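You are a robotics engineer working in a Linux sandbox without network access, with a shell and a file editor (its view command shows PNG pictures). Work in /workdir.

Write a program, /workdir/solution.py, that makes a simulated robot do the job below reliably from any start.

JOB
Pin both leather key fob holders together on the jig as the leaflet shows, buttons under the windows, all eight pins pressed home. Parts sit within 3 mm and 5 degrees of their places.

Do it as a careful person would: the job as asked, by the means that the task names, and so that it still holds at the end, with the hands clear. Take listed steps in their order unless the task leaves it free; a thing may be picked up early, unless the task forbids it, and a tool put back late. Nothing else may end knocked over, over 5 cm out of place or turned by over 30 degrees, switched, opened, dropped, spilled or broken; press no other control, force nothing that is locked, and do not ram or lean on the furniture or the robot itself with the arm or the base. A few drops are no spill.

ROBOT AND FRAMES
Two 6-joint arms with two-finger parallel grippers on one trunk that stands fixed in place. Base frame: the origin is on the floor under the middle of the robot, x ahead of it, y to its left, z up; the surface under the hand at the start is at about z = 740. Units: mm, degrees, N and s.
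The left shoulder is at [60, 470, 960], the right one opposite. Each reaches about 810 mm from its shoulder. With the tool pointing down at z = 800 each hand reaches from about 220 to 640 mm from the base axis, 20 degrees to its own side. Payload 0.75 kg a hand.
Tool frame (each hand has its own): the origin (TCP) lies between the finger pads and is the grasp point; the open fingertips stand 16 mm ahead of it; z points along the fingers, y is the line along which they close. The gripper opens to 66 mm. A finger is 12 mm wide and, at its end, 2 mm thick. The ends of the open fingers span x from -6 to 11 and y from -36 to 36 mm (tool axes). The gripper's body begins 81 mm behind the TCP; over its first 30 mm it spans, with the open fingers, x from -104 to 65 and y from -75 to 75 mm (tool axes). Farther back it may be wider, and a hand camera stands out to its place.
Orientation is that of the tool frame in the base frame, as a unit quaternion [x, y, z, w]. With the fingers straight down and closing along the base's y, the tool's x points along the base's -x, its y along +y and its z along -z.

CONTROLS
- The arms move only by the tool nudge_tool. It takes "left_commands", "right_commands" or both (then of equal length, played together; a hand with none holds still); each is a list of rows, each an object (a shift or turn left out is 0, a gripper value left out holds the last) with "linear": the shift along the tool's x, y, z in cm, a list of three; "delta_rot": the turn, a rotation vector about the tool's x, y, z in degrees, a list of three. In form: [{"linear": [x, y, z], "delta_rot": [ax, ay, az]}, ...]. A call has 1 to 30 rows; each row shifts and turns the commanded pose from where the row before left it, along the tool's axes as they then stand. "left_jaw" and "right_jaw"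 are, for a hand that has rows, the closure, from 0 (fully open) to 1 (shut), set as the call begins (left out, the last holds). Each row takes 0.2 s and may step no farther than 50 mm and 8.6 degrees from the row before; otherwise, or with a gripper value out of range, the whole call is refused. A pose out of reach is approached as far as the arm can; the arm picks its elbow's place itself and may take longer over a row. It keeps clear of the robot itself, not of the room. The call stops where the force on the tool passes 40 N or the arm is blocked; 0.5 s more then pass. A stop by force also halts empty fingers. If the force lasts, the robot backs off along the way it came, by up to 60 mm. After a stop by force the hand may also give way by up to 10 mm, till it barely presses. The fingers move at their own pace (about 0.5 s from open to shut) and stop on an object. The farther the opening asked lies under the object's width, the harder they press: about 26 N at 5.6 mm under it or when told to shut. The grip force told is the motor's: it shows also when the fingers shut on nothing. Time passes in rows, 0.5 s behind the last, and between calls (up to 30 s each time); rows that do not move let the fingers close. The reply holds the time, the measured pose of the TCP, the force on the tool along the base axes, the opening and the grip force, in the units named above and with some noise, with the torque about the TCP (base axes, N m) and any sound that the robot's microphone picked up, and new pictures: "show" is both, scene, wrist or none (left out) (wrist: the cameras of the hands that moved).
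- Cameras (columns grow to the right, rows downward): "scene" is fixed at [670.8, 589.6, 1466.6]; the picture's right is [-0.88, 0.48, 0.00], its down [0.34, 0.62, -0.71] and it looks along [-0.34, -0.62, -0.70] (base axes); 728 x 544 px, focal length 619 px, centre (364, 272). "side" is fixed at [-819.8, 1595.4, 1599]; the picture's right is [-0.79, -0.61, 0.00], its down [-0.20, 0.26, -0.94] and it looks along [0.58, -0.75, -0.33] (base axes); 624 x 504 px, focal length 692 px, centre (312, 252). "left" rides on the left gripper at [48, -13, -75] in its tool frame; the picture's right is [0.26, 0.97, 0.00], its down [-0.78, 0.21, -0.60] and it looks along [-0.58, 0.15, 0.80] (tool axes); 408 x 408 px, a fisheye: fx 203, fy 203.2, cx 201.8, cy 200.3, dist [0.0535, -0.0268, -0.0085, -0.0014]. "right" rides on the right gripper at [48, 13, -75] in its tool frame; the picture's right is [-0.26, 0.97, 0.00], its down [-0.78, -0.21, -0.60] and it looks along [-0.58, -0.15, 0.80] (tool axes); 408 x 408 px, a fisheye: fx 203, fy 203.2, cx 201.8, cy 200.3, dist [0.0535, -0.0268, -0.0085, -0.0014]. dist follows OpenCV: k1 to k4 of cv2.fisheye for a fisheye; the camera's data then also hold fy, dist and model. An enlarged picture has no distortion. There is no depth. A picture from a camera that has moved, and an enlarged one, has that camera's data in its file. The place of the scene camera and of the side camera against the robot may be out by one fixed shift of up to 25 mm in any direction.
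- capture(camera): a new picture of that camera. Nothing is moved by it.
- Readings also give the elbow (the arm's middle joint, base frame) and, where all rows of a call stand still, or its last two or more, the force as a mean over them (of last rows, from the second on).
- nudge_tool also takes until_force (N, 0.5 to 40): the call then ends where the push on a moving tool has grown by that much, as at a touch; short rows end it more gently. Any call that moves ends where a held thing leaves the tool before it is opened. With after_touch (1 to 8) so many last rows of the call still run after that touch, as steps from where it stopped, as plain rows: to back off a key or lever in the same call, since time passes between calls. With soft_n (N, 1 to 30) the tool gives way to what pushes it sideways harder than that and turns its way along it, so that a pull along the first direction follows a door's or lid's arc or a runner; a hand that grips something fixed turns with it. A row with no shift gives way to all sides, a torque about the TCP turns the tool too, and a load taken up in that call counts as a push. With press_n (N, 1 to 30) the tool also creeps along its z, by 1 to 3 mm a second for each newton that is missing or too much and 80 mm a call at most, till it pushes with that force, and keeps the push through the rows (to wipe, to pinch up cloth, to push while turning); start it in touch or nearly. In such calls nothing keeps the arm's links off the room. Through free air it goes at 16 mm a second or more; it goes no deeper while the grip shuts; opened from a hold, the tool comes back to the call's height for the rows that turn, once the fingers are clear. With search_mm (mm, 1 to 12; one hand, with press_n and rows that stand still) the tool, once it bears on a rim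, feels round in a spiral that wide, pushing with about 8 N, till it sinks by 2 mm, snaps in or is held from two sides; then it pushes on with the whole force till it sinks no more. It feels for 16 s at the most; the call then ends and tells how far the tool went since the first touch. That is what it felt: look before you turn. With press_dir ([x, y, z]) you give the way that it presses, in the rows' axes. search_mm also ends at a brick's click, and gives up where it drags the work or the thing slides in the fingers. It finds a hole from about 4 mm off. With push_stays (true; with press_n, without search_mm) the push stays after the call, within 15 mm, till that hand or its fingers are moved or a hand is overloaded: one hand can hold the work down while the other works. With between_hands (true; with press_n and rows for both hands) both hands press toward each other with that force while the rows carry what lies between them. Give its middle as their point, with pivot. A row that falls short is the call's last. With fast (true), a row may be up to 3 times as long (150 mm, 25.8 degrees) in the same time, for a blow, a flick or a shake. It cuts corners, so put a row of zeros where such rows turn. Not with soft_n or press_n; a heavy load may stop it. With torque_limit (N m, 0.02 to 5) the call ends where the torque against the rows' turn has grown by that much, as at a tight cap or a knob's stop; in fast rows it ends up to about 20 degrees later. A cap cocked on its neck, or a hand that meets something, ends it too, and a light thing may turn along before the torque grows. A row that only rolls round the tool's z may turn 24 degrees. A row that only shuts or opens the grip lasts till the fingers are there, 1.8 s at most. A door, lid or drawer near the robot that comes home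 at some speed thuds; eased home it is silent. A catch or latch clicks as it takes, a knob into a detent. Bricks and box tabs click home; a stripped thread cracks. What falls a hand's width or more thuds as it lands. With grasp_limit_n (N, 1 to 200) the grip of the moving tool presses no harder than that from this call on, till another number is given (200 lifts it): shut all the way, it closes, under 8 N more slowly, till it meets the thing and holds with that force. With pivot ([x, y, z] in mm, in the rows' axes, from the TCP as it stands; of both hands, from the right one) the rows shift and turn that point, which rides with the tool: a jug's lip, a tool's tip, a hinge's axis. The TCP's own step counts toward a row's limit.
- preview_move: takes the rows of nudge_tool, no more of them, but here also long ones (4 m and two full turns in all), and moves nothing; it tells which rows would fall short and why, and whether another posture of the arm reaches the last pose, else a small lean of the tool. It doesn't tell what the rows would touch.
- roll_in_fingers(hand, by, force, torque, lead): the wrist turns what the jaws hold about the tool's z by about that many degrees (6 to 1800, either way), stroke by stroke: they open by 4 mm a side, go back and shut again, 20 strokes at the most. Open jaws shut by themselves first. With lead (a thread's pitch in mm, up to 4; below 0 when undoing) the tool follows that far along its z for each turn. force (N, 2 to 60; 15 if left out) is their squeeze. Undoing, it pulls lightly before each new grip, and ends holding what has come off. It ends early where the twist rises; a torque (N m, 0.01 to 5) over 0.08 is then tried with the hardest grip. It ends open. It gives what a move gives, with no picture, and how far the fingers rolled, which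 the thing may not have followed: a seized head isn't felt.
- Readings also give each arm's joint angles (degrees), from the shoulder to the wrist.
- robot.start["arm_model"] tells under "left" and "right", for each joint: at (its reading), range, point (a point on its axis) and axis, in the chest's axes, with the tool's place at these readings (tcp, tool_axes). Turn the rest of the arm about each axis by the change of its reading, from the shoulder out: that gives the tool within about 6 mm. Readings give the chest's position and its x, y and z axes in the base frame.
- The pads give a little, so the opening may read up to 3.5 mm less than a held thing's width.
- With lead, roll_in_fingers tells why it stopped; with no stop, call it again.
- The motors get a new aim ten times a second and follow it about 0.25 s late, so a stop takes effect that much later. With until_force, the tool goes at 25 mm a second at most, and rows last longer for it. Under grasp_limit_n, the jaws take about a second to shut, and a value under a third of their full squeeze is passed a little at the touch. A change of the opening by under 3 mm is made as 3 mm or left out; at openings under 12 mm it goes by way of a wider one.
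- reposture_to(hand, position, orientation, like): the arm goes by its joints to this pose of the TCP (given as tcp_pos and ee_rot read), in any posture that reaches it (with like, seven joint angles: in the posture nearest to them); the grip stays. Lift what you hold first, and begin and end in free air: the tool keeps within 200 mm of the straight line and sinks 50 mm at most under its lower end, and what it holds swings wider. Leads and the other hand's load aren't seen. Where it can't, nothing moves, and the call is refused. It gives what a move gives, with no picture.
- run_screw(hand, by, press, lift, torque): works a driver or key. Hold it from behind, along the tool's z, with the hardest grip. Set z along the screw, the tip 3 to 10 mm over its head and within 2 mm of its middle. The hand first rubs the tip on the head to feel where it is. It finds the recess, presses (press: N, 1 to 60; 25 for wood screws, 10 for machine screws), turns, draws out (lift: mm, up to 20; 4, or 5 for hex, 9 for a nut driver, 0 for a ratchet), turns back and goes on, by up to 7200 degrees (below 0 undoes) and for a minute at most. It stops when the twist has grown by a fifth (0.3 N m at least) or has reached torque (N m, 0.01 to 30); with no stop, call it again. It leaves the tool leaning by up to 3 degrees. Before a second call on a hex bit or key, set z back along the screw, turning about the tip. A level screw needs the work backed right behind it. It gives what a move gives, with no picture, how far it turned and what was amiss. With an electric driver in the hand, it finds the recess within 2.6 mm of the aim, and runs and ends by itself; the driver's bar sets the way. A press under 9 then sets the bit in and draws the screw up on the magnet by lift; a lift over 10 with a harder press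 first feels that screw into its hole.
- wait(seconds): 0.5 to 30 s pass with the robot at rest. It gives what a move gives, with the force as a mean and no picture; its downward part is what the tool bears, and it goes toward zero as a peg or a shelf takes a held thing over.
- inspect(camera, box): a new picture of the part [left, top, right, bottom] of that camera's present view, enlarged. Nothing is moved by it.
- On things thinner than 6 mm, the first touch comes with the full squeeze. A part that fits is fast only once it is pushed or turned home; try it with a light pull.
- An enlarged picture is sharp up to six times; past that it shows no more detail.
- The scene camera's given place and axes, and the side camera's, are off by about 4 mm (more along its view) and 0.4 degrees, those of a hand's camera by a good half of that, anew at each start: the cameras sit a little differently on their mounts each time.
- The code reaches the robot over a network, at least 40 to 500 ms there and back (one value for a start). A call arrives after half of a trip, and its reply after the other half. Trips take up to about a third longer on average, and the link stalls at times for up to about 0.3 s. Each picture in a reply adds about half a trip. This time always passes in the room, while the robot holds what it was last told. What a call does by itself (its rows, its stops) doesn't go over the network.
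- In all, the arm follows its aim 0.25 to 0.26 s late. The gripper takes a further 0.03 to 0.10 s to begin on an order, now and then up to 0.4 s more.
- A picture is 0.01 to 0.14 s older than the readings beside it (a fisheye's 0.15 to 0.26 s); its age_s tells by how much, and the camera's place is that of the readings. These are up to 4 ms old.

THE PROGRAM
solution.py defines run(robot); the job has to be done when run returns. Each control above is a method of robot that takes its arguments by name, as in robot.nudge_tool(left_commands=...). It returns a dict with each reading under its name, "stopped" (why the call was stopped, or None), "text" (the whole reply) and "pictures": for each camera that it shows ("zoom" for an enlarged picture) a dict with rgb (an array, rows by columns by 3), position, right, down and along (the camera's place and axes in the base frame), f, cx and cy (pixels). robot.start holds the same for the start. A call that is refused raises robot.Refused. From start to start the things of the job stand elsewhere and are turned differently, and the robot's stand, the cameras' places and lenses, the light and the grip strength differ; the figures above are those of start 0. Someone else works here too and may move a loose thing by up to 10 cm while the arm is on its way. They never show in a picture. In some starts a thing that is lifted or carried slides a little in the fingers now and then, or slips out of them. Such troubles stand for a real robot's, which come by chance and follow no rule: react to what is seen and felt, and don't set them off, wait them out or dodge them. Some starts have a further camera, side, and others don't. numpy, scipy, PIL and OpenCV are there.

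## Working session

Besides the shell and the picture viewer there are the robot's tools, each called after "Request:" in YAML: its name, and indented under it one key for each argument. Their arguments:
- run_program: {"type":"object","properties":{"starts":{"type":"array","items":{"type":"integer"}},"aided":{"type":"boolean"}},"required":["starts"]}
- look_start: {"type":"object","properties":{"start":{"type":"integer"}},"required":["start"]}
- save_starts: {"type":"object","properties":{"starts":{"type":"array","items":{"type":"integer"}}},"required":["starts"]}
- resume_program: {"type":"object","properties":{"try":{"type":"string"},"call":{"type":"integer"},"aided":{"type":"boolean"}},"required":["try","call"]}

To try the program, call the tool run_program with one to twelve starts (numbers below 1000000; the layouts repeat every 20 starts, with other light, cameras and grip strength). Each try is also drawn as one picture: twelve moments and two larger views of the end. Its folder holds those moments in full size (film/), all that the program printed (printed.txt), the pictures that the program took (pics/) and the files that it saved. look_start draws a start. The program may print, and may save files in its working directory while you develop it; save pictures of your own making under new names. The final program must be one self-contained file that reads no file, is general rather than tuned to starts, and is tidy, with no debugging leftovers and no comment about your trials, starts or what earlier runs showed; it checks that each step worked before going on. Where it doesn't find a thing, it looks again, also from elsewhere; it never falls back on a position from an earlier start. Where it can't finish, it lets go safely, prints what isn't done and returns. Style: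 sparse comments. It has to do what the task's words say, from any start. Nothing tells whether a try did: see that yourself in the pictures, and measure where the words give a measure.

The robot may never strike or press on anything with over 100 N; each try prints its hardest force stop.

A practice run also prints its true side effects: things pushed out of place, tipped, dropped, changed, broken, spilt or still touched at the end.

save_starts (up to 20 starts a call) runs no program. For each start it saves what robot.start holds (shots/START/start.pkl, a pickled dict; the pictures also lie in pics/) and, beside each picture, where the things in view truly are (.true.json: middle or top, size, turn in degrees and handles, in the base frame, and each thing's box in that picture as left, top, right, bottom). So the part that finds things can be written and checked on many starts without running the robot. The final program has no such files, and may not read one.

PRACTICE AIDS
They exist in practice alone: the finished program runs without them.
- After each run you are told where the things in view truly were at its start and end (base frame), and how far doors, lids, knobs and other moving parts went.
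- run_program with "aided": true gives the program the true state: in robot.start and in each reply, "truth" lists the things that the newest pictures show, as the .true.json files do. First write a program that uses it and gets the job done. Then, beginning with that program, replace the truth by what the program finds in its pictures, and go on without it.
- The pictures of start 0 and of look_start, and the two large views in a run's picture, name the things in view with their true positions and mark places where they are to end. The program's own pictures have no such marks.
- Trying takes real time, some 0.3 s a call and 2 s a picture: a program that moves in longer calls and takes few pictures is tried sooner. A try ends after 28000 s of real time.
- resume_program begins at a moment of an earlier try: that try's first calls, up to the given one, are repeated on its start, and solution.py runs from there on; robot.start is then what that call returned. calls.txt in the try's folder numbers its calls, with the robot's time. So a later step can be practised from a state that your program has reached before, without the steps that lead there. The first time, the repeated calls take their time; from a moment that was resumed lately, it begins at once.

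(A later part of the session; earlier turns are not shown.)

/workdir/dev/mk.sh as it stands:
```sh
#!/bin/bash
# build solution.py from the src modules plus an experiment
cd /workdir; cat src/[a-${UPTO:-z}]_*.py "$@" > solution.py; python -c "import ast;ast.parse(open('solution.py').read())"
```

Request:
run_program:
  starts: [60,80,100,62,64,65,67,69,70,74,76,93]
  aided: true

```text
start 60: the program ran to its end; ended at 2172 s after 1245 calls; force stops 0; side effects: none; picture: runs/052_start60/film.png
truly, at the start (base frame, mm): plain shell middle [505.0, 120.0, 763.0], turned 0.0 degrees; car remote middle [557.0, -73.0, 761.0], turned 94.0 degrees; ring welt middle [489.0, 208.0, 761.0], turned 0.0 degrees; window shell middle [505.0, 296.0, 765.0], turned 0.0 degrees; plain shell middle [505.0, -190.0, 763.0], turned 0.0 degrees; car remote middle [363.0, -210.0, 761.0], turned -68.0 degrees; ring welt middle [489.0, -278.0, 761.0], turned 0.0 degrees; window shell middle [505.0, -366.0, 765.0], turned 0.0 degrees; stitching pin middle [293.0, -10.0, 746.0], turned 180.0 degrees; stitching pin middle [301.0, 251.0, 751.0], turned -159.0 degrees; stitching pin middle [580.0, 147.0, 758.0], turned 2.0 degrees; stitching pin middle [297.0, 12.0, 746.0], turned -163.0 degrees; stitching pin middle [541.0, 2.0, 758.0], turned 38.0 degrees; stitching pin middle [369.0, -86.0, 758.0], turned -91.0 degrees; stitching pin middle [605.0, -350.0, 746.0], turned 79.0 degrees; stitching pin middle [287.0, -338.0, 746.0], turned 180.0 degrees
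truly, at the end (base frame, mm): plain shell middle [462.0, 21.0, 783.0], turned 0.0 degrees; car remote middle [461.0, 21.0, 791.0], turned 0.0 degrees; ring welt middle [445.0, 21.0, 790.0], turned 0.0 degrees; window shell middle [461.0, 21.0, 798.0], turned 0.0 degrees; plain shell middle [462.0, -91.0, 783.0], turned 0.0 degrees; car remote middle [462.0, -91.0, 791.0], turned 0.0 degrees; ring welt middle [445.0, -91.0, 790.0], turned 0.0 degrees; window shell middle [461.0, -91.0, 798.0], turned 0.0 degrees; stitching pin middle [425.0, 0.0, 797.0], turned -95.0 degrees; stitching pin middle [425.0, -69.0, 797.0], turned -176.0 degrees; stitching pin middle [425.0, 43.0, 797.0], turned 109.0 degrees; stitching pin middle [425.0, -112.0, 797.0], turned 56.0 degrees; stitching pin middle [498.0, 42.0, 797.0], turned 117.0 degrees; stitching pin middle [498.0, -70.0, 797.0], turned 165.0 degrees; stitching pin middle [498.0, -113.0, 797.0], turned -179.0 degrees; stitching pin middle [498.0, -1.0, 797.0], turned -28.0 degrees
Trying again: the brown welt does not sit right.
Trying again: the brass pin needs another grasp.
Trying again: the brass pin needs another grasp.
Both holders are pinned, all eight pins home.

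start 80: the program ran to its end; ended at 1932 s after 1155 calls; force stops 0; side effects: none; picture: runs/052_start80/film.png
truly, at the start (base frame, mm): plain shell middle [505.0, 120.0, 763.0], turned 0.0 degrees; car remote middle [557.0, -73.0, 761.0], turned 94.0 degrees; ring welt middle [489.0, 208.0, 761.0], turned 0.0 degrees; window shell middle [505.0, 296.0, 765.0], turned 0.0 degrees; plain shell middle [505.0, -190.0, 763.0], turned 0.0 degrees; car remote middle [363.0, -210.0, 761.0], turned -68.0 degrees; ring welt middle [489.0, -278.0, 761.0], turned 0.0 degrees; window shell middle [505.0, -366.0, 765.0], turned 0.0 degrees; stitching pin middle [293.0, -10.0, 746.0], turned 180.0 degrees; stitching pin middle [301.0, 251.0, 751.0], turned -159.0 degrees; stitching pin middle [580.0, 147.0, 758.0], turned 2.0 degrees; stitching pin middle [297.0, 12.0, 746.0], turned -163.0 degrees; stitching pin middle [541.0, 2.0, 758.0], turned 38.0 degrees; stitching pin middle [369.0, -86.0, 758.0], turned -91.0 degrees; stitching pin middle [605.0, -350.0, 746.0], turned 79.0 degrees; stitching pin middle [287.0, -338.0, 746.0], turned 180.0 degrees
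truly, at the end (base frame, mm): plain shell middle [461.0, 21.0, 783.0], turned 0.0 degrees; car remote middle [461.0, 21.0, 791.0], turned -1.0 degrees; ring welt middle [444.0, 21.0, 790.0], turned 0.0 degrees; window shell middle [461.0, 21.0, 798.0], turned 0.0 degrees; plain shell middle [461.0, -91.0, 783.0], turned 0.0 degrees; car remote middle [461.0, -91.0, 791.0], turned 0.0 degrees; ring welt middle [444.0, -91.0, 790.0], turned 0.0 degrees; window shell middle [461.0, -92.0, 798.0], turned 0.0 degrees; stitching pin middle [425.0, -1.0, 797.0], turned -96.0 degrees; stitching pin middle [425.0, -70.0, 797.0], turned -173.0 degrees; stitching pin middle [498.0, -1.0, 797.0], turned 176.0 degrees; stitching pin middle [425.0, -113.0, 797.0], turned 38.0 degrees; stitching pin middle [498.0, 42.0, 797.0], turned 115.0 degrees; stitching pin middle [498.0, -70.0, 797.0], turned 165.0 degrees; stitching pin middle [425.0, 42.0, 797.0], turned -146.0 degrees; stitching pin middle [498.0, -113.0, 797.0], turned -46.0 degrees
Both holders are pinned, all eight pins home.

start 100: the program ran to its end; ended at 2312 s after 1343 calls; force stops 0; side effects: none; picture: runs/052_start100/film.png
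truly, at the start (base frame, mm): plain shell middle [505.0, 120.0, 763.0], turned 0.0 degrees; car remote middle [557.0, -73.0, 761.0], turned 94.0 degrees; ring welt middle [489.0, 208.0, 761.0], turned 0.0 degrees; window shell middle [505.0, 296.0, 765.0], turned 0.0 degrees; plain shell middle [505.0, -190.0, 763.0], turned 0.0 degrees; car remote middle [363.0, -210.0, 761.0], turned -68.0 degrees; ring welt middle [489.0, -278.0, 761.0], turned 0.0 degrees; window shell middle [505.0, -366.0, 765.0], turned 0.0 degrees; stitching pin middle [293.0, -10.0, 746.0], turned 180.0 degrees; stitching pin middle [301.0, 251.0, 751.0], turned -159.0 degrees; stitching pin middle [580.0, 147.0, 758.0], turned 2.0 degrees; stitching pin middle [297.0, 12.0, 746.0], turned -163.0 degrees; stitching pin middle [541.0, 2.0, 758.0], turned 38.0 degrees; stitching pin middle [369.0, -86.0, 758.0], turned -91.0 degrees; stitching pin middle [605.0, -350.0, 746.0], turned 79.0 degrees; stitching pin middle [287.0, -338.0, 746.0], turned 180.0 degrees
truly, at the end (base frame, mm): plain shell middle [462.0, 21.0, 783.0], turned 0.0 degrees; car remote middle [462.0, 21.0, 791.0], turned 1.0 degrees; ring welt middle [445.0, 21.0, 790.0], turned 0.0 degrees; window shell middle [461.0, 21.0, 798.0], turned 0.0 degrees; plain shell middle [461.0, -91.0, 783.0], turned 0.0 degrees; car remote middle [461.0, -91.0, 791.0], turned -1.0 degrees; ring welt middle [444.0, -91.0, 790.0], turned 0.0 degrees; window shell middle [461.0, -91.0, 798.0], turned 0.0 degrees; stitching pin middle [425.0, -1.0, 797.0], turned -95.0 degrees; stitching pin middle [425.0, -70.0, 797.0], turned -177.0 degrees; stitching pin middle [498.0, -1.0, 797.0], turned 176.0 degrees; stitching pin middle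 [425.0, -113.0, 797.0], turned 96.0 degrees; stitching pin middle [498.0, 42.0, 797.0], turned 118.0 degrees; stitching pin middle [498.0, -70.0, 797.0], turned 166.0 degrees; stitching pin middle [498.0, -113.0, 797.0], turned -169.0 degrees; stitching pin middle [425.0, 42.0, 797.0], turned -147.0 degrees
Trying again: the brown welt does not sit right.
Trying again: the brown welt does not sit right.
Trying again: the tan window shell does not sit right.
Trying again: the brass pin needs another grasp.
Trying again: the brass pin needs another grasp.
Both holders are pinned, all eight pins home.

start 62: the program ran to its end; ended at 1659 s after 1125 calls; force stops 0; side effects: none; picture: runs/052_start62/film.png
truly, at the start (base frame, mm): plain shell middle [555.0, 120.0, 763.0], turned 0.0 degrees; car remote middle [615.0, -90.0, 761.0], turned 153.0 degrees; ring welt middle [539.0, 208.0, 761.0], turned 0.0 degrees; window shell middle [555.0, 296.0, 765.0], turned 0.0 degrees; plain shell middle [555.0, -190.0, 763.0], turned 0.0 degrees; car remote middle [448.0, -187.0, 761.0], turned -21.0 degrees; ring welt middle [539.0, -278.0, 761.0], turned 0.0 degrees; window shell middle [555.0, -366.0, 765.0], turned 0.0 degrees; stitching pin middle [432.0, 302.0, 758.0], turned 31.0 degrees; stitching pin middle [380.0, 340.0, 758.0], turned 67.0 degrees; stitching pin middle [412.0, 149.0, 758.0], turned -41.0 degrees; stitching pin middle [628.0, 280.0, 758.0], turned 48.0 degrees; stitching pin middle [404.0, -130.0, 758.0], turned 31.0 degrees; stitching pin middle [441.0, -297.0, 758.0], turned 105.0 degrees; stitching pin middle [413.0, -25.0, 758.0], turned 98.0 degrees; stitching pin middle [376.0, -94.0, 758.0], turned -16.0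 degrees
truly, at the end (base frame, mm): plain shell middle [511.0, 21.0, 783.0], turned 0.0 degrees; car remote middle [511.0, 21.0, 791.0], turned 0.0 degrees; ring welt middle [494.0, 21.0, 790.0], turned 0.0 degrees; window shell middle [511.0, 21.0, 798.0], turned 0.0 degrees; plain shell middle [511.0, -91.0, 783.0], turned 0.0 degrees; car remote middle [511.0, -91.0, 791.0], turned 0.0 degrees; ring welt middle [494.0, -92.0, 790.0], turned 0.0 degrees; window shell middle [511.0, -92.0, 798.0], turned 0.0 degrees; stitching pin middle [475.0, -113.0, 797.0], turned -107.0 degrees; stitching pin middle [475.0, -1.0, 797.0], turned 145.0 degrees; stitching pin middle [475.0, -70.0, 797.0], turned -144.0 degrees; stitching pin middle [475.0, 42.0, 797.0], turned 163.0 degrees; stitching pin middle [548.0, -113.0, 797.0], turned 164.0 degrees; stitching pin middle [548.0, -70.0, 797.0], turned 176.0 degrees; stitching pin middle [548.0, -1.0, 797.0], turned -175.0 degrees; stitching pin middle [548.0, 42.0, 797.0], turned -142.0 degrees
Trying again: the brass pin needs another grasp.
Both holders are pinned, all eight pins home.

start 64: the program ran to its end; ended at 1594 s after 1067 calls; force stops 0; side effects: none; picture: runs/052_start64/film.png
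truly, at the start (base frame, mm): plain shell middle [505.0, 120.0, 763.0], turned 0.0 degrees; car remote middle [421.0, 118.0, 761.0], turned -105.0 degrees; ring welt middle [489.0, 208.0, 761.0], turned 0.0 degrees; window shell middle [505.0, 296.0, 765.0], turned 0.0 degrees; plain shell middle [505.0, -190.0, 763.0], turned 0.0 degrees; car remote middle [396.0, -197.0, 761.0], turned 78.0 degrees; ring welt middle [489.0, -278.0, 761.0], turned 0.0 degrees; window shell middle [505.0, -366.0, 765.0], turned 0.0 degrees; stitching pin middle [334.0, -116.0, 758.0], turned -129.0 degrees; stitching pin middle [399.0, 266.0, 758.0], turned 81.0 degrees; stitching pin middle [301.0, 59.0, 751.0], turned 131.0 degrees; stitching pin middle [603.0, 246.0, 760.0], turned 17.0 degrees; stitching pin middle [570.0, -318.0, 758.0], turned 86.0 degrees; stitching pin middle [370.0, -297.0, 758.0], turned -84.0 degrees; stitching pin middle [394.0, -254.0, 758.0], turned 108.0 degrees; stitching pin middle [320.0, -163.0, 758.0], turned -172.0 degrees
truly, at the end (base frame, mm): plain shell middle [460.0, 21.0, 783.0], turned 0.0 degrees; car remote middle [461.0, 21.0, 791.0], turned 0.0 degrees; ring welt middle [444.0, 21.0, 790.0], turned 0.0 degrees; window shell middle [460.0, 21.0, 798.0], turned 0.0 degrees; plain shell middle [461.0, -91.0, 783.0], turned 0.0 degrees; car remote middle [461.0, -91.0, 791.0], turned 1.0 degrees; ring welt middle [444.0, -91.0, 790.0], turned 0.0 degrees; window shell middle [460.0, -91.0, 798.0], turned 0.0 degrees; stitching pin middle [497.0, 0.0, 797.0], turned -154.0 degrees; stitching pin middle [497.0, 43.0, 797.0], turned 86.0 degrees; stitching pin middle [424.0, -112.0, 797.0], turned -116.0 degrees; stitching pin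 middle [424.0, -69.0, 797.0], turned -47.0 degrees; stitching pin middle [424.0, 43.0, 797.0], turned -175.0 degrees; stitching pin middle [424.0, 0.0, 797.0], turned -172.0 degrees; stitching pin middle [497.0, -69.0, 797.0], turned 165.0 degrees; stitching pin middle [497.0, -112.0, 797.0], turned 165.0 degrees
Trying again: the brass pin is no longer where it was.
Both holders are pinned, all eight pins home.

start 65: the program ran to its end; ended at 1990 s after 1158 calls; force stops 0; side effects: none; picture: runs/052_start65/film.png
truly, at the start (base frame, mm): plain shell middle [505.0, 120.0, 763.0], turned 0.0 degrees; car remote middle [360.0, 133.0, 761.0], turned 102.0 degrees; ring welt middle [489.0, 208.0, 761.0], turned 0.0 degrees; window shell middle [505.0, 296.0, 765.0], turned 0.0 degrees; plain shell middle [505.0, -190.0, 763.0], turned 0.0 degrees; car remote middle [577.0, -25.0, 761.0], turned -66.0 degrees; ring welt middle [489.0, -278.0, 761.0], turned 0.0 degrees; window shell middle [505.0, -366.0, 765.0], turned 0.0 degrees; stitching pin middle [439.0, 310.0, 758.0], turned 68.0 degrees; stitching pin middle [303.0, 148.0, 758.0], turned 85.0 degrees; stitching pin middle [588.0, 322.0, 752.0], turned -6.0 degrees; stitching pin middle [291.0, 33.0, 746.0], turned 84.0 degrees; stitching pin middle [370.0, -109.0, 758.0], turned 42.0 degrees; stitching pin middle [429.0, -203.0, 758.0], turned -76.0 degrees; stitching pin middle [392.0, -331.0, 758.0], turned 20.0 degrees; stitching pin middle [302.0, -180.0, 752.0], turned -167.0 degrees
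truly, at the end (base frame, mm): plain shell middle [461.0, 22.0, 783.0], turned 1.0 degrees; car remote middle [461.0, 22.0, 791.0], turned 0.0 degrees; ring welt middle [445.0, 21.0, 790.0], turned 0.0 degrees; window shell middle [461.0, 22.0, 798.0], turned 0.0 degrees; plain shell middle [463.0, -90.0, 783.0], turned 1.0 degrees; car remote middle [463.0, -91.0, 791.0], turned 0.0 degrees; ring welt middle [446.0, -91.0, 790.0], turned 1.0 degrees; window shell middle [462.0, -91.0, 798.0], turned 1.0 degrees; stitching pin middle [425.0, 43.0, 797.0], turned -163.0 degrees; stitching pin middle [500.0, -112.0, 797.0], turned 136.0 degrees; stitching pin middle [426.0, 0.0, 797.0], turned 178.0 degrees; stitching pin middle [427.0, -112.0, 797.0], turned -154.0 degrees; stitching pin middle [498.0, 43.0, 797.0], turned 87.0 degrees; stitching pin middle [499.0, 0.0, 797.0], turned 175.0 degrees; stitching pin middle [499.0, -69.0, 797.0], turned 167.0 degrees; stitching pin middle [426.0, -69.0, 797.0], turned -174.0 degrees
Trying again: the brass pin did not budge.
Both holders are pinned, all eight pins home.

start 67: the program ran to its end; ended at 1586 s after 1012 calls; force stops 0; side effects: none; picture: runs/052_start67/film.png
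truly, at the start (base frame, mm): plain shell middle [555.0, 70.0, 763.0], turned 0.0 degrees; car remote middle [464.0, 81.0, 761.0], turned -31.0 degrees; ring welt middle [538.0, 158.0, 761.0], turned 0.0 degrees; window shell middle [555.0, 246.0, 765.0], turned 0.0 degrees; plain shell middle [555.0, -240.0, 763.0], turned 0.0 degrees; car remote middle [420.0, -235.0, 761.0], turned 0.0 degrees; ring welt middle [539.0, -328.0, 761.0], turned 0.0 degrees; window shell middle [555.0, -416.0, 765.0], turned 0.0 degrees; stitching pin middle [346.0, 158.0, 758.0], turned -158.0 degrees; stitching pin middle [487.0, 277.0, 758.0], turned 70.0 degrees; stitching pin middle [327.0, 11.0, 746.0], turned -8.0 degrees; stitching pin middle [316.0, 98.0, 746.0], turned 9.0 degrees; stitching pin middle [429.0, -336.0, 758.0], turned 49.0 degrees; stitching pin middle [585.0, -148.0, 758.0], turned 144.0 degrees; stitching pin middle [445.0, -385.0, 758.0], turned 105.0 degrees; stitching pin middle [351.0, -280.0, 758.0], turned 165.0 degrees
truly, at the end (base frame, mm): plain shell middle [511.0, -29.0, 783.0], turned 0.0 degrees; car remote middle [511.0, -29.0, 791.0], turned 0.0 degrees; ring welt middle [494.0, -29.0, 790.0], turned 0.0 degrees; window shell middle [511.0, -29.0, 798.0], turned 0.0 degrees; plain shell middle [511.0, -141.0, 783.0], turned 0.0 degrees; car remote middle [511.0, -140.0, 791.0], turned 0.0 degrees; ring welt middle [495.0, -141.0, 790.0], turned 0.0 degrees; window shell middle [511.0, -141.0, 798.0], turned 0.0 degrees; stitching pin middle [475.0, -50.0, 797.0], turned 175.0 degrees; stitching pin middle [475.0, -7.0, 797.0], turned 145.0 degrees; stitching pin middle [548.0, -162.0, 797.0], turned 104.0 degrees; stitching pin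 middle [475.0, -119.0, 797.0], turned 156.0 degrees; stitching pin middle [475.0, -162.0, 797.0], turned -175.0 degrees; stitching pin middle [548.0, -7.0, 797.0], turned -174.0 degrees; stitching pin middle [548.0, -119.0, 797.0], turned 166.0 degrees; stitching pin middle [548.0, -50.0, 797.0], turned 176.0 degrees
Trying again: the pin was held up 2 mm into its hole.
Both holders are pinned, all eight pins home.

start 69: the program ran to its end; ended at 2071 s after 1228 calls; force stops 0; side effects: none; picture: runs/052_start69/film.png
truly, at the start (base frame, mm): plain shell middle [505.0, 70.0, 763.0], turned 0.0 degrees; car remote middle [352.0, 61.0, 761.0], turned -126.0 degrees; ring welt middle [489.0, 158.0, 761.0], turned 0.0 degrees; window shell middle [505.0, 246.0, 765.0], turned 0.0 degrees; plain shell middle [505.0, -240.0, 763.0], turned 0.0 degrees; car remote middle [352.0, -255.0, 761.0], turned 42.0 degrees; ring welt middle [489.0, -328.0, 761.0], turned 0.0 degrees; window shell middle [505.0, -416.0, 765.0], turned 0.0 degrees; stitching pin middle [396.0, 137.0, 758.0], turned 38.0 degrees; stitching pin middle [329.0, 257.0, 758.0], turned 55.0 degrees; stitching pin middle [312.0, 138.0, 758.0], turned 85.0 degrees; stitching pin middle [585.0, 298.0, 752.0], turned 88.0 degrees; stitching pin middle [569.0, -270.0, 758.0], turned 75.0 degrees; stitching pin middle [428.0, -240.0, 758.0], turned 36.0 degrees; stitching pin middle [375.0, -333.0, 758.0], turned -98.0 degrees; stitching pin middle [590.0, -443.0, 758.0], turned 24.0 degrees
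truly, at the end (base frame, mm): plain shell middle [461.0, -29.0, 783.0], turned 0.0 degrees; car remote middle [461.0, -28.0, 791.0], turned 0.0 degrees; ring welt middle [444.0, -29.0, 790.0], turned 0.0 degrees; window shell middle [461.0, -29.0, 798.0], turned 0.0 degrees; plain shell middle [461.0, -141.0, 783.0], turned 0.0 degrees; car remote middle [461.0, -141.0, 791.0], turned 0.0 degrees; ring welt middle [445.0, -141.0, 790.0], turned 0.0 degrees; window shell middle [461.0, -141.0, 798.0], turned 0.0 degrees; stitching pin middle [425.0, -50.0, 797.0], turned -177.0 degrees; stitching pin middle [425.0, -162.0, 797.0], turned -166.0 degrees; stitching pin middle [425.0, -7.0, 797.0], turned 173.0 degrees; stitching pin middle [498.0, -50.0, 797.0], turned 154.0 degrees; stitching pin middle [498.0, -7.0, 797.0], turned -174.0 degrees; stitching pin middle [425.0, -119.0, 797.0], turned 167.0 degrees; stitching pin middle [498.0, -162.0, 797.0], turned -164.0 degrees; stitching pin middle [498.0, -119.0, 797.0], turned -164.0 degrees
Trying again: the left arm was stopped on its way.
Trying again: the tan window shell does not sit right.
Trying again: the brass pin needs another grasp.
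Trying again: the brass pin needs another grasp.
Trying again: the brass pin needs another grasp.
Trying again: the brass pin needs another grasp.
Trying again: the fingers missed the brass pin.
Trying again: the brass pin needs another grasp.
Both holders are pinned, all eight pins home.

start 70: the program ran to its end; ended at 2185 s after 1311 calls; force stops 0; side effects: none; picture: runs/052_start70/film.png
truly, at the start (base frame, mm): plain shell middle [505.0, 120.0, 763.0], turned 0.0 degrees; car remote middle [352.0, 92.0, 761.0], turned 175.0 degrees; ring welt middle [489.0, 208.0, 761.0], turned 0.0 degrees; window shell middle [505.0, 296.0, 765.0], turned 0.0 degrees; plain shell middle [505.0, -190.0, 763.0], turned 0.0 degrees; car remote middle [344.0, -48.0, 761.0], turned -89.0 degrees; ring welt middle [489.0, -278.0, 761.0], turned 0.0 degrees; window shell middle [505.0, -366.0, 765.0], turned 0.0 degrees; stitching pin middle [532.0, 355.0, 746.0], turned -4.0 degrees; stitching pin middle [592.0, 257.0, 751.0], turned -16.0 degrees; stitching pin middle [317.0, 152.0, 758.0], turned 5.0 degrees; stitching pin middle [358.0, 153.0, 758.0], turned 45.0 degrees; stitching pin middle [573.0, -148.0, 758.0], turned -108.0 degrees; stitching pin middle [439.0, -232.0, 758.0], turned -93.0 degrees; stitching pin middle [594.0, -228.0, 746.0], turned -11.0 degrees; stitching pin middle [324.0, -140.0, 758.0], turned 8.0 degrees
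truly, at the end (base frame, mm): plain shell middle [461.0, 21.0, 783.0], turned 0.0 degrees; car remote middle [461.0, 20.0, 791.0], turned 0.0 degrees; ring welt middle [445.0, 21.0, 790.0], turned 0.0 degrees; window shell middle [461.0, 21.0, 798.0], turned 0.0 degrees; plain shell middle [461.0, -91.0, 783.0], turned 0.0 degrees; car remote middle [461.0, -91.0, 791.0], turned 0.0 degrees; ring welt middle [444.0, -91.0, 790.0], turned 0.0 degrees; window shell middle [461.0, -91.0, 798.0], turned 0.0 degrees; stitching pin middle [425.0, -113.0, 797.0], turned -175.0 degrees; stitching pin middle [425.0, -70.0, 797.0], turned -175.0 degrees; stitching pin middle [498.0, -113.0, 797.0], turned 166.0 degrees; stitching pin middle [425.0, 42.0, 797.0], turned 67.0 degrees; stitching pin middle [425.0, -1.0, 797.0], turned 176.0 degrees; stitching pin middle [498.0, -1.0, 797.0], turned 173.0 degrees; stitching pin middle [498.0, -70.0, 797.0], turned -75.0 degrees; duster middle [545.0, 486.0, 759.0], its own corners [[480.0, 417.0, 742.0], [444.0, 501.0, 751.0], [619.0, 488.0, 741.0], [581.0, 401.0, 741.0]], 24% lying open
truly, parts that move: brown mailer right inner wall turns from 90 (shut) to 0 (open) degrees: 0 at the start, 0 to 0 on the way, 0 at the end
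Trying again: the pin was held up 2 mm into its hole.
Trying again: the pin was held up 2 mm into its hole.
Trying again: the pin was held up 2 mm into its hole.
Trying again: the pin was held up 2 mm into its hole.
Trying again: the brass pin can't be made out in the fingers.
Trying again: the pin was held up 2 mm into its hole.
Both holders are pinned, all eight pins home.

start 74: the program ran to its end; ended at 2229 s after 1288 calls; force stops 0; side effects: none; picture: runs/052_start74/film.png
truly, at the start (base frame, mm): plain shell middle [555.0, 70.0, 763.0], turned 0.0 degrees; car remote middle [440.0, 71.0, 761.0], turned -46.0 degrees; ring welt middle [539.0, 158.0, 761.0], turned 0.0 degrees; window shell middle [555.0, 246.0, 765.0], turned 0.0 degrees; plain shell middle [555.0, -240.0, 763.0], turned 0.0 degrees; car remote middle [420.0, -235.0, 761.0], turned 0.0 degrees; ring welt middle [539.0, -328.0, 761.0], turned 0.0 degrees; window shell middle [555.0, -416.0, 765.0], turned 0.0 degrees; stitching pin middle [599.0, 340.0, 746.0], turned 109.0 degrees; stitching pin middle [354.0, -29.0, 756.0], turned -163.0 degrees; stitching pin middle [373.0, 235.0, 758.0], turned -30.0 degrees; stitching pin middle [621.0, 136.0, 758.0], turned -48.0 degrees; stitching pin middle [425.0, -183.0, 758.0], turned -45.0 degrees; stitching pin middle [621.0, -171.0, 758.0], turned -98.0 degrees; stitching pin middle [412.0, -60.0, 758.0], turned -92.0 degrees; stitching pin middle [360.0, -411.0, 758.0], turned -43.0 degrees
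truly, at the end (base frame, mm): plain shell middle [511.0, -29.0, 783.0], turned 0.0 degrees; car remote middle [511.0, -29.0, 791.0], turned 0.0 degrees; ring welt middle [494.0, -29.0, 790.0], turned 0.0 degrees; window shell middle [511.0, -29.0, 798.0], turned 0.0 degrees; plain shell middle [511.0, -141.0, 783.0], turned 0.0 degrees; car remote middle [511.0, -141.0, 791.0], turned 0.0 degrees; ring welt middle [494.0, -141.0, 790.0], turned 0.0 degrees; window shell middle [511.0, -141.0, 798.0], turned 0.0 degrees; stitching pin middle [548.0, -162.0, 797.0], turned -104.0 degrees; stitching pin middle [475.0, -7.0, 797.0], turned -142.0 degrees; stitching pin middle [475.0, -50.0, 797.0], turned -154.0 degrees; stitching pin middle [475.0, -162.0, 797.0], turned 154.0 degrees; stitching pin middle [548.0, -50.0, 797.0], turned 175.0 degrees; stitching pin middle [548.0, -119.0, 797.0], turned 166.0 degrees; stitching pin middle [548.0, -7.0, 797.0], turned -173.0 degrees; stitching pin middle [475.0, -119.0, 797.0], turned -144.0 degrees
Trying again: the brass pin needs another grasp.
Trying again: the brass pin needs another grasp.
Both holders are pinned, all eight pins home.

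start 76: the program ran to its end; ended at 2271 s after 1268 calls; force stops 0; side effects: none; picture: runs/052_start76/film.png
truly, at the start (base frame, mm): plain shell middle [555.0, 120.0, 763.0], turned 0.0 degrees; car remote middle [420.0, 115.0, 761.0], turned 0.0 degrees; ring welt middle [538.0, 208.0, 761.0], turned 0.0 degrees; window shell middle [555.0, 296.0, 765.0], turned 0.0 degrees; plain shell middle [555.0, -190.0, 763.0], turned 0.0 degrees; car remote middle [618.0, -77.0, 761.0], turned 67.0 degrees; ring welt middle [539.0, -278.0, 761.0], turned 0.0 degrees; window shell middle [555.0, -366.0, 765.0], turned 0.0 degrees; stitching pin middle [427.0, 282.0, 758.0], turned 96.0 degrees; stitching pin middle [477.0, 157.0, 758.0], turned 157.0 degrees; stitching pin middle [434.0, 206.0, 758.0], turned -96.0 degrees; stitching pin middle [352.0, 76.0, 755.0], turned -171.0 degrees; stitching pin middle [627.0, -274.0, 758.0], turned -120.0 degrees; stitching pin middle [488.0, -178.0, 758.0], turned -91.0 degrees; stitching pin middle [625.0, -202.0, 758.0], turned -18.0 degrees; stitching pin middle [489.0, -416.0, 758.0], turned -164.0 degrees
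truly, at the end (base frame, mm): plain shell middle [511.0, 21.0, 783.0], turned 0.0 degrees; car remote middle [511.0, 21.0, 791.0], turned 0.0 degrees; ring welt middle [495.0, 21.0, 790.0], turned 1.0 degrees; window shell middle [511.0, 22.0, 798.0], turned 0.0 degrees; plain shell middle [511.0, -91.0, 783.0], turned 0.0 degrees; car remote middle [511.0, -91.0, 791.0], turned 1.0 degrees; ring welt middle [495.0, -91.0, 790.0], turned 0.0 degrees; window shell middle [511.0, -91.0, 798.0], turned 0.0 degrees; stitching pin middle [475.0, -112.0, 797.0], turned -116.0 degrees; stitching pin middle [548.0, -112.0, 797.0], turned 166.0 degrees; stitching pin middle [475.0, 0.0, 797.0], turned -174.0 degrees; stitching pin middle [475.0, -69.0, 797.0], turned -115.0 degrees; stitching pin middle [475.0, 43.0, 797.0], turned 76.0 degrees; stitching pin middle [548.0, 43.0, 797.0], turned 80.0 degrees; stitching pin middle [548.0, -69.0, 797.0], turned -94.0 degrees; stitching pin middle [548.0, 0.0, 797.0], turned -175.0 degrees
Trying again: the pin was held up 2 mm into its hole.
Trying again: the brass pin needs another grasp.
Trying again: the brass pin needs another grasp.
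Both holders are pinned, all eight pins home.

start 93: the program ran to its end; ended at 2089 s after 1224 calls; force stops 0; side effects: none; picture: runs/052_start93/film.png
truly, at the start (base frame, mm): plain shell middle [605.0, 120.0, 763.0], turned 0.0 degrees; car remote middle [464.0, 141.0, 761.0], turned -32.0 degrees; ring welt middle [588.0, 208.0, 761.0], turned 0.0 degrees; window shell middle [605.0, 296.0, 765.0], turned 0.0 degrees; plain shell middle [605.0, -190.0, 763.0], turned 0.0 degrees; car remote middle [450.0, -98.0, 761.0], turned 61.0 degrees; ring welt middle [589.0, -278.0, 761.0], turned 0.0 degrees; window shell middle [605.0, -366.0, 765.0], turned 0.0 degrees; stitching pin middle [732.0, 246.0, 746.0], turned 95.0 degrees; stitching pin middle [399.0, 55.0, 751.0], turned 59.0 degrees; stitching pin middle [417.0, 251.0, 758.0], turned -64.0 degrees; stitching pin middle [542.0, 289.0, 758.0], turned -7.0 degrees; stitching pin middle [645.0, -97.0, 758.0], turned -83.0 degrees; stitching pin middle [485.0, -278.0, 758.0], turned -18.0 degrees; stitching pin middle [450.0, -191.0, 758.0], turned 70.0 degrees; stitching pin middle [400.0, -112.0, 758.0], turned -74.0 degrees
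truly, at the end (base frame, mm): plain shell middle [561.0, 21.0, 783.0], turned 0.0 degrees; car remote middle [561.0, 21.0, 791.0], turned 0.0 degrees; ring welt middle [544.0, 21.0, 790.0], turned 0.0 degrees; window shell middle [561.0, 21.0, 798.0], turned 0.0 degrees; plain shell middle [561.0, -91.0, 783.0], turned 0.0 degrees; car remote middle [561.0, -90.0, 791.0], turned 0.0 degrees; ring welt middle [544.0, -91.0, 790.0], turned 0.0 degrees; window shell middle [561.0, -91.0, 798.0], turned 0.0 degrees; stitching pin middle [524.0, 43.0, 797.0], turned 167.0 degrees; stitching pin middle [597.0, 0.0, 797.0], turned 17.0 degrees; stitching pin middle [524.0, 0.0, 797.0], turned 178.0 degrees; stitching pin middle [597.0, 43.0, 797.0], turned 137.0 degrees; stitching pin middle [597.0, -69.0, 797.0], turned -103.0 degrees; stitching pin middle [525.0, -112.0, 797.0], turned -106.0 degrees; stitching pin middle [598.0, -112.0, 797.0], turned 175.0 degrees; stitching pin middle [524.0, -69.0, 797.0], turned -145.0 degrees
Trying again: the brass pin does not stand in its hole.
Both holders are pinned, all eight pins home.
```

```bash
cd /workdir; dev/mk.sh; python dev/lint.py solution.py | tail; grep -E "truth stitching pin \[49[789]\. +4[123]\." runs/052_start70/dbg.txt | tail -4; grep -E "PRESS|PUSHED|heard" runs/052_start70/dbg.txt | tail -24 | cut -c1-150; echo == 69; grep -B8 -A22 "stopped on its way" runs/052_start69/dbg.txt | cut -c1-230; echo == 93; grep -B14 -A22 "does not stand" runs/052_start93/dbg.txt | cut -c1-200
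```

```text
unused local top plan_drag
unused local across plan_drag
unused local start rise
unused param left lambda
unused local nest check_stack
unused param left lambda
unused globals {'run'}
unused attrs ['__getitem__', '__init__', '__len__', '__str__']
foreign attrs ['Refused', 'T', 'all', 'any', 'append', 'argmax', 'argmin', 'as_matrix', 'as_rotvec', 'astype', 'capture', 'cholesky', 'clear', 'copy', 'default_rng', 'discard', 'equations', 'flat', 'from_matrix', 'from_quat', 'get', 'index', 'inspect', 'inv', 'items', 'join', 'keys', 'magnitude', 'max', 'mean', 'min', 'norm', 'nudge_tool', 'permutation', 'pop', 'ravel', 'reduce', 'remove', 'reshape', 'round', 'simplices', 'solve', 'standard_normal', 'start', 'sum', 'svd', 'tolist', 'update', 'values', 'wait']
long []
[427]       truth stitching pin [497.  42. 803.] yaw -142.0 tilt 3
[467]       truth stitching pin [498.  43. 802.] yaw -142.0 tilt 0
[1306]       truth stitching pin [497.  43. 797.] yaw -141.0 tilt 4
[1307]       truth stitching pin [498.  42. 797.] yaw -142.0 tilt 1
[1160] PRESS (-1, -36.5, -21.5)
[1175]   !! None ['heard: snap']
[1178]   PUSHED 2.54
[1179] PRESS (-1, -36.5, 21.5)
[1193]   !! None ['heard: snap']
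[1196]   PUSHED 3.1
[1197] PRESS (-1, 36.5, -21.5)
[1211]   !! None ['heard: snap']
[1213]   PUSHED 3.02
[1214] PRESS (-1, 36.5, 21.5)
[1227]   !! None ['heard: snap']
[1230]   PUSHED 3.1
[1231] PRESS (1, -36.5, -21.5)
[1249]   !! None ['heard: snap']
[1251]   PUSHED 2.88
[1252] PRESS (1, -36.5, 21.5)
[1265]   !! None ['heard: snap']
[1269]   PUSHED 2.75
[1270] PRESS (1, 36.5, -21.5)
[1286]   !! None ['heard: snap']
[1289]   PUSHED 3.39
[1290] PRESS (1, 36.5, 21.5)
[1306]   !! None ['heard: snap']
[1308]   PUSHED 3.6
== 69
[220]    steered [0.68 6.21] [-0.31 -0.3  -0.42]
[222]     sink (0,) [0.52 0.07 5.91] -> [0.12 0.92 0.32] 2 calls [2.62 0.32]
[222]     home_in [0.12 0.92 0.62] -> [0.12 0.92 0.62] 0 calls None
[223]     jaws 0 56.9 33.4
[224]       truth ring welt [488. 159. 785.] yaw 0 tilt 1
[224] LAY brown welt head -0 tilt 35 camz 0.6 yz 0.0
[225]       truth ring welt [484.  33. 768.] yaw 0 tilt 13
[225]   !! stopped in row 10 (left hand): the held thing left the tool; the commanded pose is now the measured one ['stopped in row 10 (left hand): the held thing left the tool; the commanded pose is now the measured one']
[225] TROUBLE Trying again: the left arm was stopped on its way.
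[227]   hover left [ -5.  89. 960.]
[230]     reg left [ 0.31  0.42  0.45  0.01  0.03 -0.  ] 0.82/584 
[231]  confirm True brown welt at [ 30.4 117.7 766. ] rot [-13.2   0.6  -0.4] 0.79/277 o041_conf.jpg
[231]   hover left [-40.  56. 930.]
[234]     reg left [ 0.15  0.25  0.1  -0.01  0.03  0.06] 0.87/693 
[235]     sharp [0. 0. 0. 0. 0. 0.] 0.41/26
[235] RESULT black remote [ 0.44 -0.23 -0.55 -0.09 -0.31  0.45] 0.88/297 o042_result.jpg
[235] PICK left brown welt at [ 30.4 117.7 766. ] rot [-13.2   0.6  -0.4] head -91 tilt 43 camz -0.7 yz -0.0 w 14.3 open 25.0 cost 24.12 last False
[238]     reg left [ 0.82  0.1   1.19 -0.21  0.01  0.38] 0.72/203 
[239]     spy [ 0.15 -0.16 -0.23  0.22 -0.35 -0.29] ['0.82/363'] o043_spy.jpg
[243]     sink () [ 2.61  0.58 16.04] -> [-0.15 -0.11  0.8 ] 4 calls [6.51 4.22 1.31 0.8 ]
[245]     reg left [-0.06 -0.26  0.16 -0.03 -0.1   0.04] 0.65/123 
[246]     spy [-0.14 -0.09 -0.01  0.02 -0.17  0.18] ['0.84/353'] o044_spy.jpg
[246]    steered [0.49 7.97] [-0.52  0.69  0.6 ]
[251]     sink (0,) [-0.05 -0.4   7.67] -> [ 0.32 -0.85  0.95] 5 calls [3.76 0.94 1.05 1.05 0.95]
[254]     home_in [ 0.32 -0.85  1.25] -> [ 0.55 -0.87  0.87] 3 calls None
[255]     jaws 0 13.0 33.0
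[256]       truth ring welt [485.  33. 794.] yaw -1.0 tilt 13
[256] STOP brown welt [-135.   39.  752.] head -0 tilt 31 camz -0.5 yz -0.0
[257]       truth ring welt [341. -64. 788.] yaw 87.0 tilt 2
[258]       truth ring welt [333. -62. 769.] yaw 90.0 tilt 0
[260]     reg left [ 0.69  1.18 -0.18  0.23 -0.08  0.07] 0.64/92 
== 93
[775]       push 0.0 [ 0.89 -1.13  7.62] dF [-2.  2.  0.]
[776]       truth stitching pin [526.  45. 808.] yaw -127.0 tilt 16
[776]       push 0.0 [ 0.88 -0.82  5.73] dF [ 6. -4. -0.]
[777]       push 0.0 [ 0.11 -0.18  4.2 ] dF [ 6. -4. -1.]
[778]       truth stitching pin [524.  46. 805.] yaw -127.0 tilt 16
[778]       push 0.0 [-0.48  0.44  2.48] dF [ 6. -5. -0.]
[779]       push 0.0 [0.56 0.38 1.39] dF [-2.  1.  1.]
[780]       truth stitching pin [526.  47. 801.] yaw -126.0 tilt 16
[780]       push 0.0 [ 1.38  0.99 -1.04] dF [-1.  1.  1.]
[780]   PUSHED -1.04
[781]       truth stitching pin [435.  73. 758.] yaw -23.0 tilt 90
[781]     jaws 23.0 23.4 0.0
[784]     reg left [ 0.16  0.35  0.36 -0.08  0.01  0.05] 0.72/458 
[785] RESULT pin [-0.01  0.01  4.51] lean 0.04 0.00/0 o093_pin.jpg
[785] TROUBLE Trying again: the brass pin does not stand in its hole.
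[787]   hover left [-66.  78. 960.]
[791]     reg left [ 0.15  0.45  0.72 -0.   -0.01  0.05] 0.81/549 
[792]  confirm True brass pin at [-140.8   95.1  758.1] head 67 pitch 0.0 0.61/72 o094_conf.jpg
[792] PICK right brass pin at [-140.8   95.1  758.1] head 67 pitch 0.0 head 67 tilt 38 camz -0.6 yz -0.0 w 12.2 open 23.0 cost 1.49 last True
[798]     reg right [-0.33  0.33 -0.05  0.02  0.03  0.03] 0.67/176 
[799]     spy [ 0.24 -0.96  0.05 -0.21  0.09  0.35] ['0.90/130'] o095_spy.jpg
[803]     sink () [-2.01  5.24 15.15] -> [-0.71 -0.81 -1.02] 4 calls [ 7.31  3.8   1.84 -1.02]
[805]     reg right [ 0.19  0.06  0.09  0.04  0.01 -0.04] 0.69/109 
[806]     spy [ 0.05  0.16  0.01  0.07 -0.03 -0.31] ['0.79/105'] o096_spy.jpg
[806]    steered [ 1.18 10.56] [ 0.58 -0.35  0.19]
[811]     sink (0,) [-0.61 -0.98 10.26] -> [0.55 0.27 0.91] 5 calls [5.16 3.11 1.06 1.11 0.91]
[813]     home_in [0.55 0.27 1.21] -> [0.57 0.17 0.8 ] 2 calls None
[814]     jaws 0 10.4 32.9
[815]       truth stitching pin [435.  73. 783.] yaw -23.0 tilt 90
[815] INSERT (1, -36.5, 21.5) 1 head 30 tilt 51 camz 0.8 yz -0.0
[816]       truth stitching pin [526.  46. 848.] yaw 165.0 tilt 1
[817]       truth stitching pin [525.  45. 837.] yaw 165.0 tilt 0
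[819]     reg right [-0.44  0.84 -0.12  0.04 -0.02  0.1 ] 0.85/296 
[820]     hold [ 0.4   0.11 -0.24  0.27  0.08  0.22] 0.68/66 gap 10.4 
[820]     sharp [ 0.06  0.11  0.01  0.05  0.04 -0.04] 0.90/75
[820]     track [ 0.06 -1.17 -0.   -0.    0.    0.58] off [-0.25 -1.03 -0.08 -0.33 -0.    1.33] 0.74/117 o097_track.jpg
[821]       truth stitching pin [526.  40. 828.] yaw 166.0 tilt 0
```

```bash
cd /workdir; grep -E "INSERT|TROUBLE|track |RESULT|PUSHED|truth (ring|plain|window)|STOP|PICK" runs/052_start70/dbg.txt | sed -n '20,110p' | cut -c1-170; grep -c . runs/052_start70/dbg.txt; grep -h "thud" runs/052_*/dbg.txt | cut -c1-150; grep -l thud runs/052_*/dbg.txt
```

```text
[121]       truth plain shell [460. -91. 790.] yaw 0 tilt 0
[123]       truth plain shell [461. -92. 793.] yaw 0 tilt 0
[129]       truth plain shell [461. -91. 787.] yaw 0 tilt 0
[130]       truth plain shell [460. -91. 785.] yaw 0 tilt 0
[131]   PUSHED 0.43
[132]       truth plain shell [460. -91. 783.] yaw 0 tilt 0
[136] RESULT green plain shell [-0.33 -0.46  0.1  -0.25 -0.09 -0.03] 0.96/535 o031_result.jpg
[136] PICK left black remote at [-119.   125.2  760.9] rot [ -0.1   0.  174.7] head 175 tilt 20 camz 0.3 yz -0.0 w 35.0 open 49.0 cost 0.55 last True
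[169]   PUSHED -0.58
[174] RESULT black remote [ 0.34  1.32 -0.92  0.02  0.3  -0.64] 0.97/339 o036_result.jpg
[174] PICK right blue remote at [-126.8  -13.9  760.7] rot [  0.5  -0.2 -89. ] head -86 tilt 10 camz 0.2 yz -0.0 w 35.0 open 49.0 cost 0.72 last True
[209]   PUSHED 0.03
[214] RESULT blue remote [-0.34  0.34 -0.27  0.17 -0.51  0.39] 0.85/304 o041_result.jpg
[214] PICK left brown welt at [ 35. 243. 759.] rot [0. 0. 0.] head -0 tilt 25 camz 0.4 yz 0.0 w 58.0 open 66.0 cost 2.06 last True
[231]       truth ring welt [489. 208. 786.] yaw 0 tilt 0
[232]       truth ring welt [443.  21. 815.] yaw 0 tilt 0
[236]       truth ring welt [445.  21. 808.] yaw 0 tilt 1
[237]       truth ring welt [445.  21. 806.] yaw 0 tilt 1
[238]       truth ring welt [444.  21. 803.] yaw 0 tilt 1
[242]       truth ring welt [444.  21. 801.] yaw 0 tilt 1
[243]       truth ring welt [445.  20. 799.] yaw 0 tilt 1
[244]       truth ring welt [445.  21. 797.] yaw 0 tilt 1
[245]       truth ring welt [445.  21. 795.] yaw 0 tilt 1
[246]       truth ring welt [444.  21. 792.] yaw 0 tilt 1
[247]       truth ring welt [445.  20. 790.] yaw 0 tilt 1
[247]   PUSHED -0.48
[252] RESULT brown welt [ 0.66 -0.16  0.02  0.71 -0.15  0.28] 0.93/474 o046_result.jpg
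[252] PICK right brown welt at [  35. -243.  759.] rot [0. 0. 0.] head -0 tilt 20 camz 0.3 yz 0.0 w 58.0 open 66.0 cost 2.35 last True
[271]       truth ring welt [ 491. -276.  786.] yaw 0 tilt 0
[272]       truth ring welt [446. -89. 815.] yaw 0 tilt 0
[276]       truth ring welt [445. -90. 808.] yaw 0 tilt 0
[277]       truth ring welt [444. -91. 804.] yaw 0 tilt 0
[278]       truth ring welt [444. -91. 802.] yaw 0 tilt 0
[282]       truth ring welt [444. -91. 799.] yaw 0 tilt 0
[283]       truth ring welt [444. -91. 797.] yaw 0 tilt 0
[284]       truth ring welt [445. -90. 793.] yaw 0 tilt 0
[285]       truth ring welt [445. -91. 791.] yaw 0 tilt 0
[285]   PUSHED -0.48
[290] RESULT brown welt [ 0.3  -0.2   0.   -0.17 -0.3  -0.12] 0.80/394 o051_result.jpg
[290] PICK left tan window shell at [ 35. 331. 759.] rot [0. 0. 0.] head -0 tilt 10 camz 0.2 yz 0.0 w 41.5 open 50.0 cost 1.81 last True
[309]       truth window shell [505. 296. 788.] yaw 0 tilt 0
[310]       truth window shell [462.  19. 822.] yaw 0 tilt 0
[318]       truth window shell [462.  21. 819.] yaw 0 tilt 0
[328]       truth window shell [461.  21. 799.] yaw 0 tilt 0
[329]   PUSHED -0.17
[330]       truth window shell [460.  22. 815.] yaw 0 tilt 1
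[330]       truth ring welt [443. -92. 790.] yaw 3.0 tilt 0
[340]   PUSHED 0.12
[345] RESULT tan window shell [ 0.35  0.06  0.13  0.   -0.34  0.12] 0.91/438 o056_result.jpg
[345] PICK right green window shell at [  35. -331.  759.] rot [0. 0. 0.] head -0 tilt 0 camz -0.0 yz 0.0 w 41.5 open 50.0 cost 1.03 last True
[364]       truth window shell [ 507. -366.  791.] yaw 0 tilt 0
[365]       truth window shell [459. -88. 820.] yaw 0 tilt 0
[379]       truth window shell [461. -91. 800.] yaw 0 tilt 0
[380]       truth window shell [461. -91. 798.] yaw 0 tilt 0
[380]   PUSHED -0.76
[385] RESULT green window shell [ 0.02 -0.2   0.17  0.18  0.42 -0.16] 0.88/442 o061_result.jpg
[385] PICK right brass pin at [-148.7  -91.9  758.1] head -82 pitch -0.0 head -82 tilt 30 camz -0.5 yz -0.0 w 12.2 open 23.0 cost 0.36 last True
[405] INSERT (1, 36.5, 21.5) 0 head 20 tilt 59 camz 0.9 yz 0.0
[410]     track [ 0.01  0.03 -0.   -0.    0.   -0.51] off [ 0.36  0.09  0.13  0.   -0.34 -0.4 ] 0.71/74 o064_track.jpg
[417]     track [ 0.1  -0.14 -0.   -0.    0.    0.15] off [ 0.46 -0.05  0.13  0.   -0.34 -0.24] 0.74/74 o065_track.jpg
[419]   PUSHED -0.35
[430]   PUSHED 0.98
[435] RESULT pin [-0.06 -0.11  6.51] lean 0.55 0.92/82 o066_pin.jpg
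[435] PICK right brass pin at [ -45.7 -196.   758.1] head 1 pitch 0.1 head 1 tilt 38 camz -0.6 yz -0.0 w 12.2 open 23.0 cost 0.94 last True
[456] INSERT (-1, 36.5, 21.5) 0 head -0 tilt 52 camz 0.8 yz 0.0
[461]     track [ 0.17 -0.26 -0.    0.    0.   -0.25] off [ 0.19 -0.46  0.17  0.18  0.42 -0.41] 0.87/78 o069_track.jpg
[472]     track [-0.15 -0.09 -0.    0.    0.    0.03] off [ 0.04 -0.55  0.17  0.18  0.42 -0.38] 0.85/92 o070_track.jpg
[475]   PUSHED 0.07
[483]   PUSHED 12.01
[483] TROUBLE Trying again: the pin was held up 2 mm into its hole.
[485] INSERT (-1, 36.5, 21.5) 1 head 79 tilt 51 camz 0.8 yz 0.0
[490]     track [-0.23 -1.17 -0.   -0.    0.    0.88] off [-0.19 -1.72  0.17  0.18  0.42  0.5 ] 0.74/64 o071_track.jpg
[497]     track [ 0.06 -0.12 -0.    0.   -0.    0.11] off [-0.13 -1.84  0.17  0.18  0.42  0.61] 0.72/52 o072_track.jpg
[500]   PUSHED -0.48
[508]   PUSHED 11.74
[508] TROUBLE Trying again: the pin was held up 2 mm into its hole.
[510] INSERT (-1, 36.5, 21.5) 2 head -1 tilt 51 camz 0.8 yz 0.0
[515]     track [ 0.33 -0.16 -0.   -0.    0.   -0.93] off [ 0.21 -2.    0.17  0.18  0.42 -0.33] 0.88/82 o073_track.jpg
[521]     track [-0.33 -0.   -0.    0.    0.    0.03] off [-0.13 -2.01  0.17  0.18  0.42 -0.3 ] 0.85/88 o074_track.jpg
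[524]   PUSHED -0.36
[532]   PUSHED 12.11
[532] TROUBLE Trying again: the pin was held up 2 mm into its hole.
[534] INSERT (-1, 36.5, 21.5) 3 head 79 tilt 51 camz 0.8 yz 0.0
[539]     track [ 0.43  1.33  0.    0.   -0.    0.82] off [ 0.3  -0.68  0.17  0.18  0.42  0.52] 0.71/63 o075_track.jpg
[546]     track [ 0.4   0.02  0.    0.   -0.    0.08] off [ 0.7  -0.66  0.17  0.18  0.42  0.6 ] 0.71/50 o076_track.jpg
[548]   PUSHED 0.29
[551]       truth ring welt [445. -92. 790.] yaw 4.0 tilt 0
[557]   PUSHED 11.53
[557] TROUBLE Trying again: the pin was held up 2 mm into its hole.
[559] STOP brass pin [-135.    0.  758.] head 2 tilt 39 camz -0.6 yz 0.0
[576] RESULT green window shell [ 0.34  0.14 -0.08  0.06 -0.29  0.55] 0.89/411 o077_result.jpg
1247
```

```bash
cd /workdir; dev/mk.sh; cp -r src /tmp/src_053; cp solution.py /tmp/solution_053.py; grep -nE "dev hooks|truth|open\(|pickle" solution.py; wc -l solution.py; head -30 solution.py; ls runs | grep -E "_start(120|81|83|86|88|90|91|92|95|97|98|99)$"
```

```text
2157 solution.py
"""Pins two leather key fob holders together on their jig.

Millimetres and degrees throughout. The arms' readings are only a first guess: every grasp and
every placing is steered by fitting a 3D model of the kit to the hand cameras' pictures.
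"""
import copy
import functools
import math
import re

import cv2
import numpy as np
from scipy.spatial import ConvexHull
from scipy.spatial.transform import Rotation

UP = np.array([0.0, 0.0, 1.0])


# ---------------------------------------------------------------- geometry

def unit(v):
    v = np.asarray(v, float)
    return v / (np.linalg.norm(v, axis=-1, keepdims=True) + 1e-12)


def turn(v):
    return cv2.Rodrigues(np.radians(np.asarray(v, float)))[0]


def turn_of(R):
```

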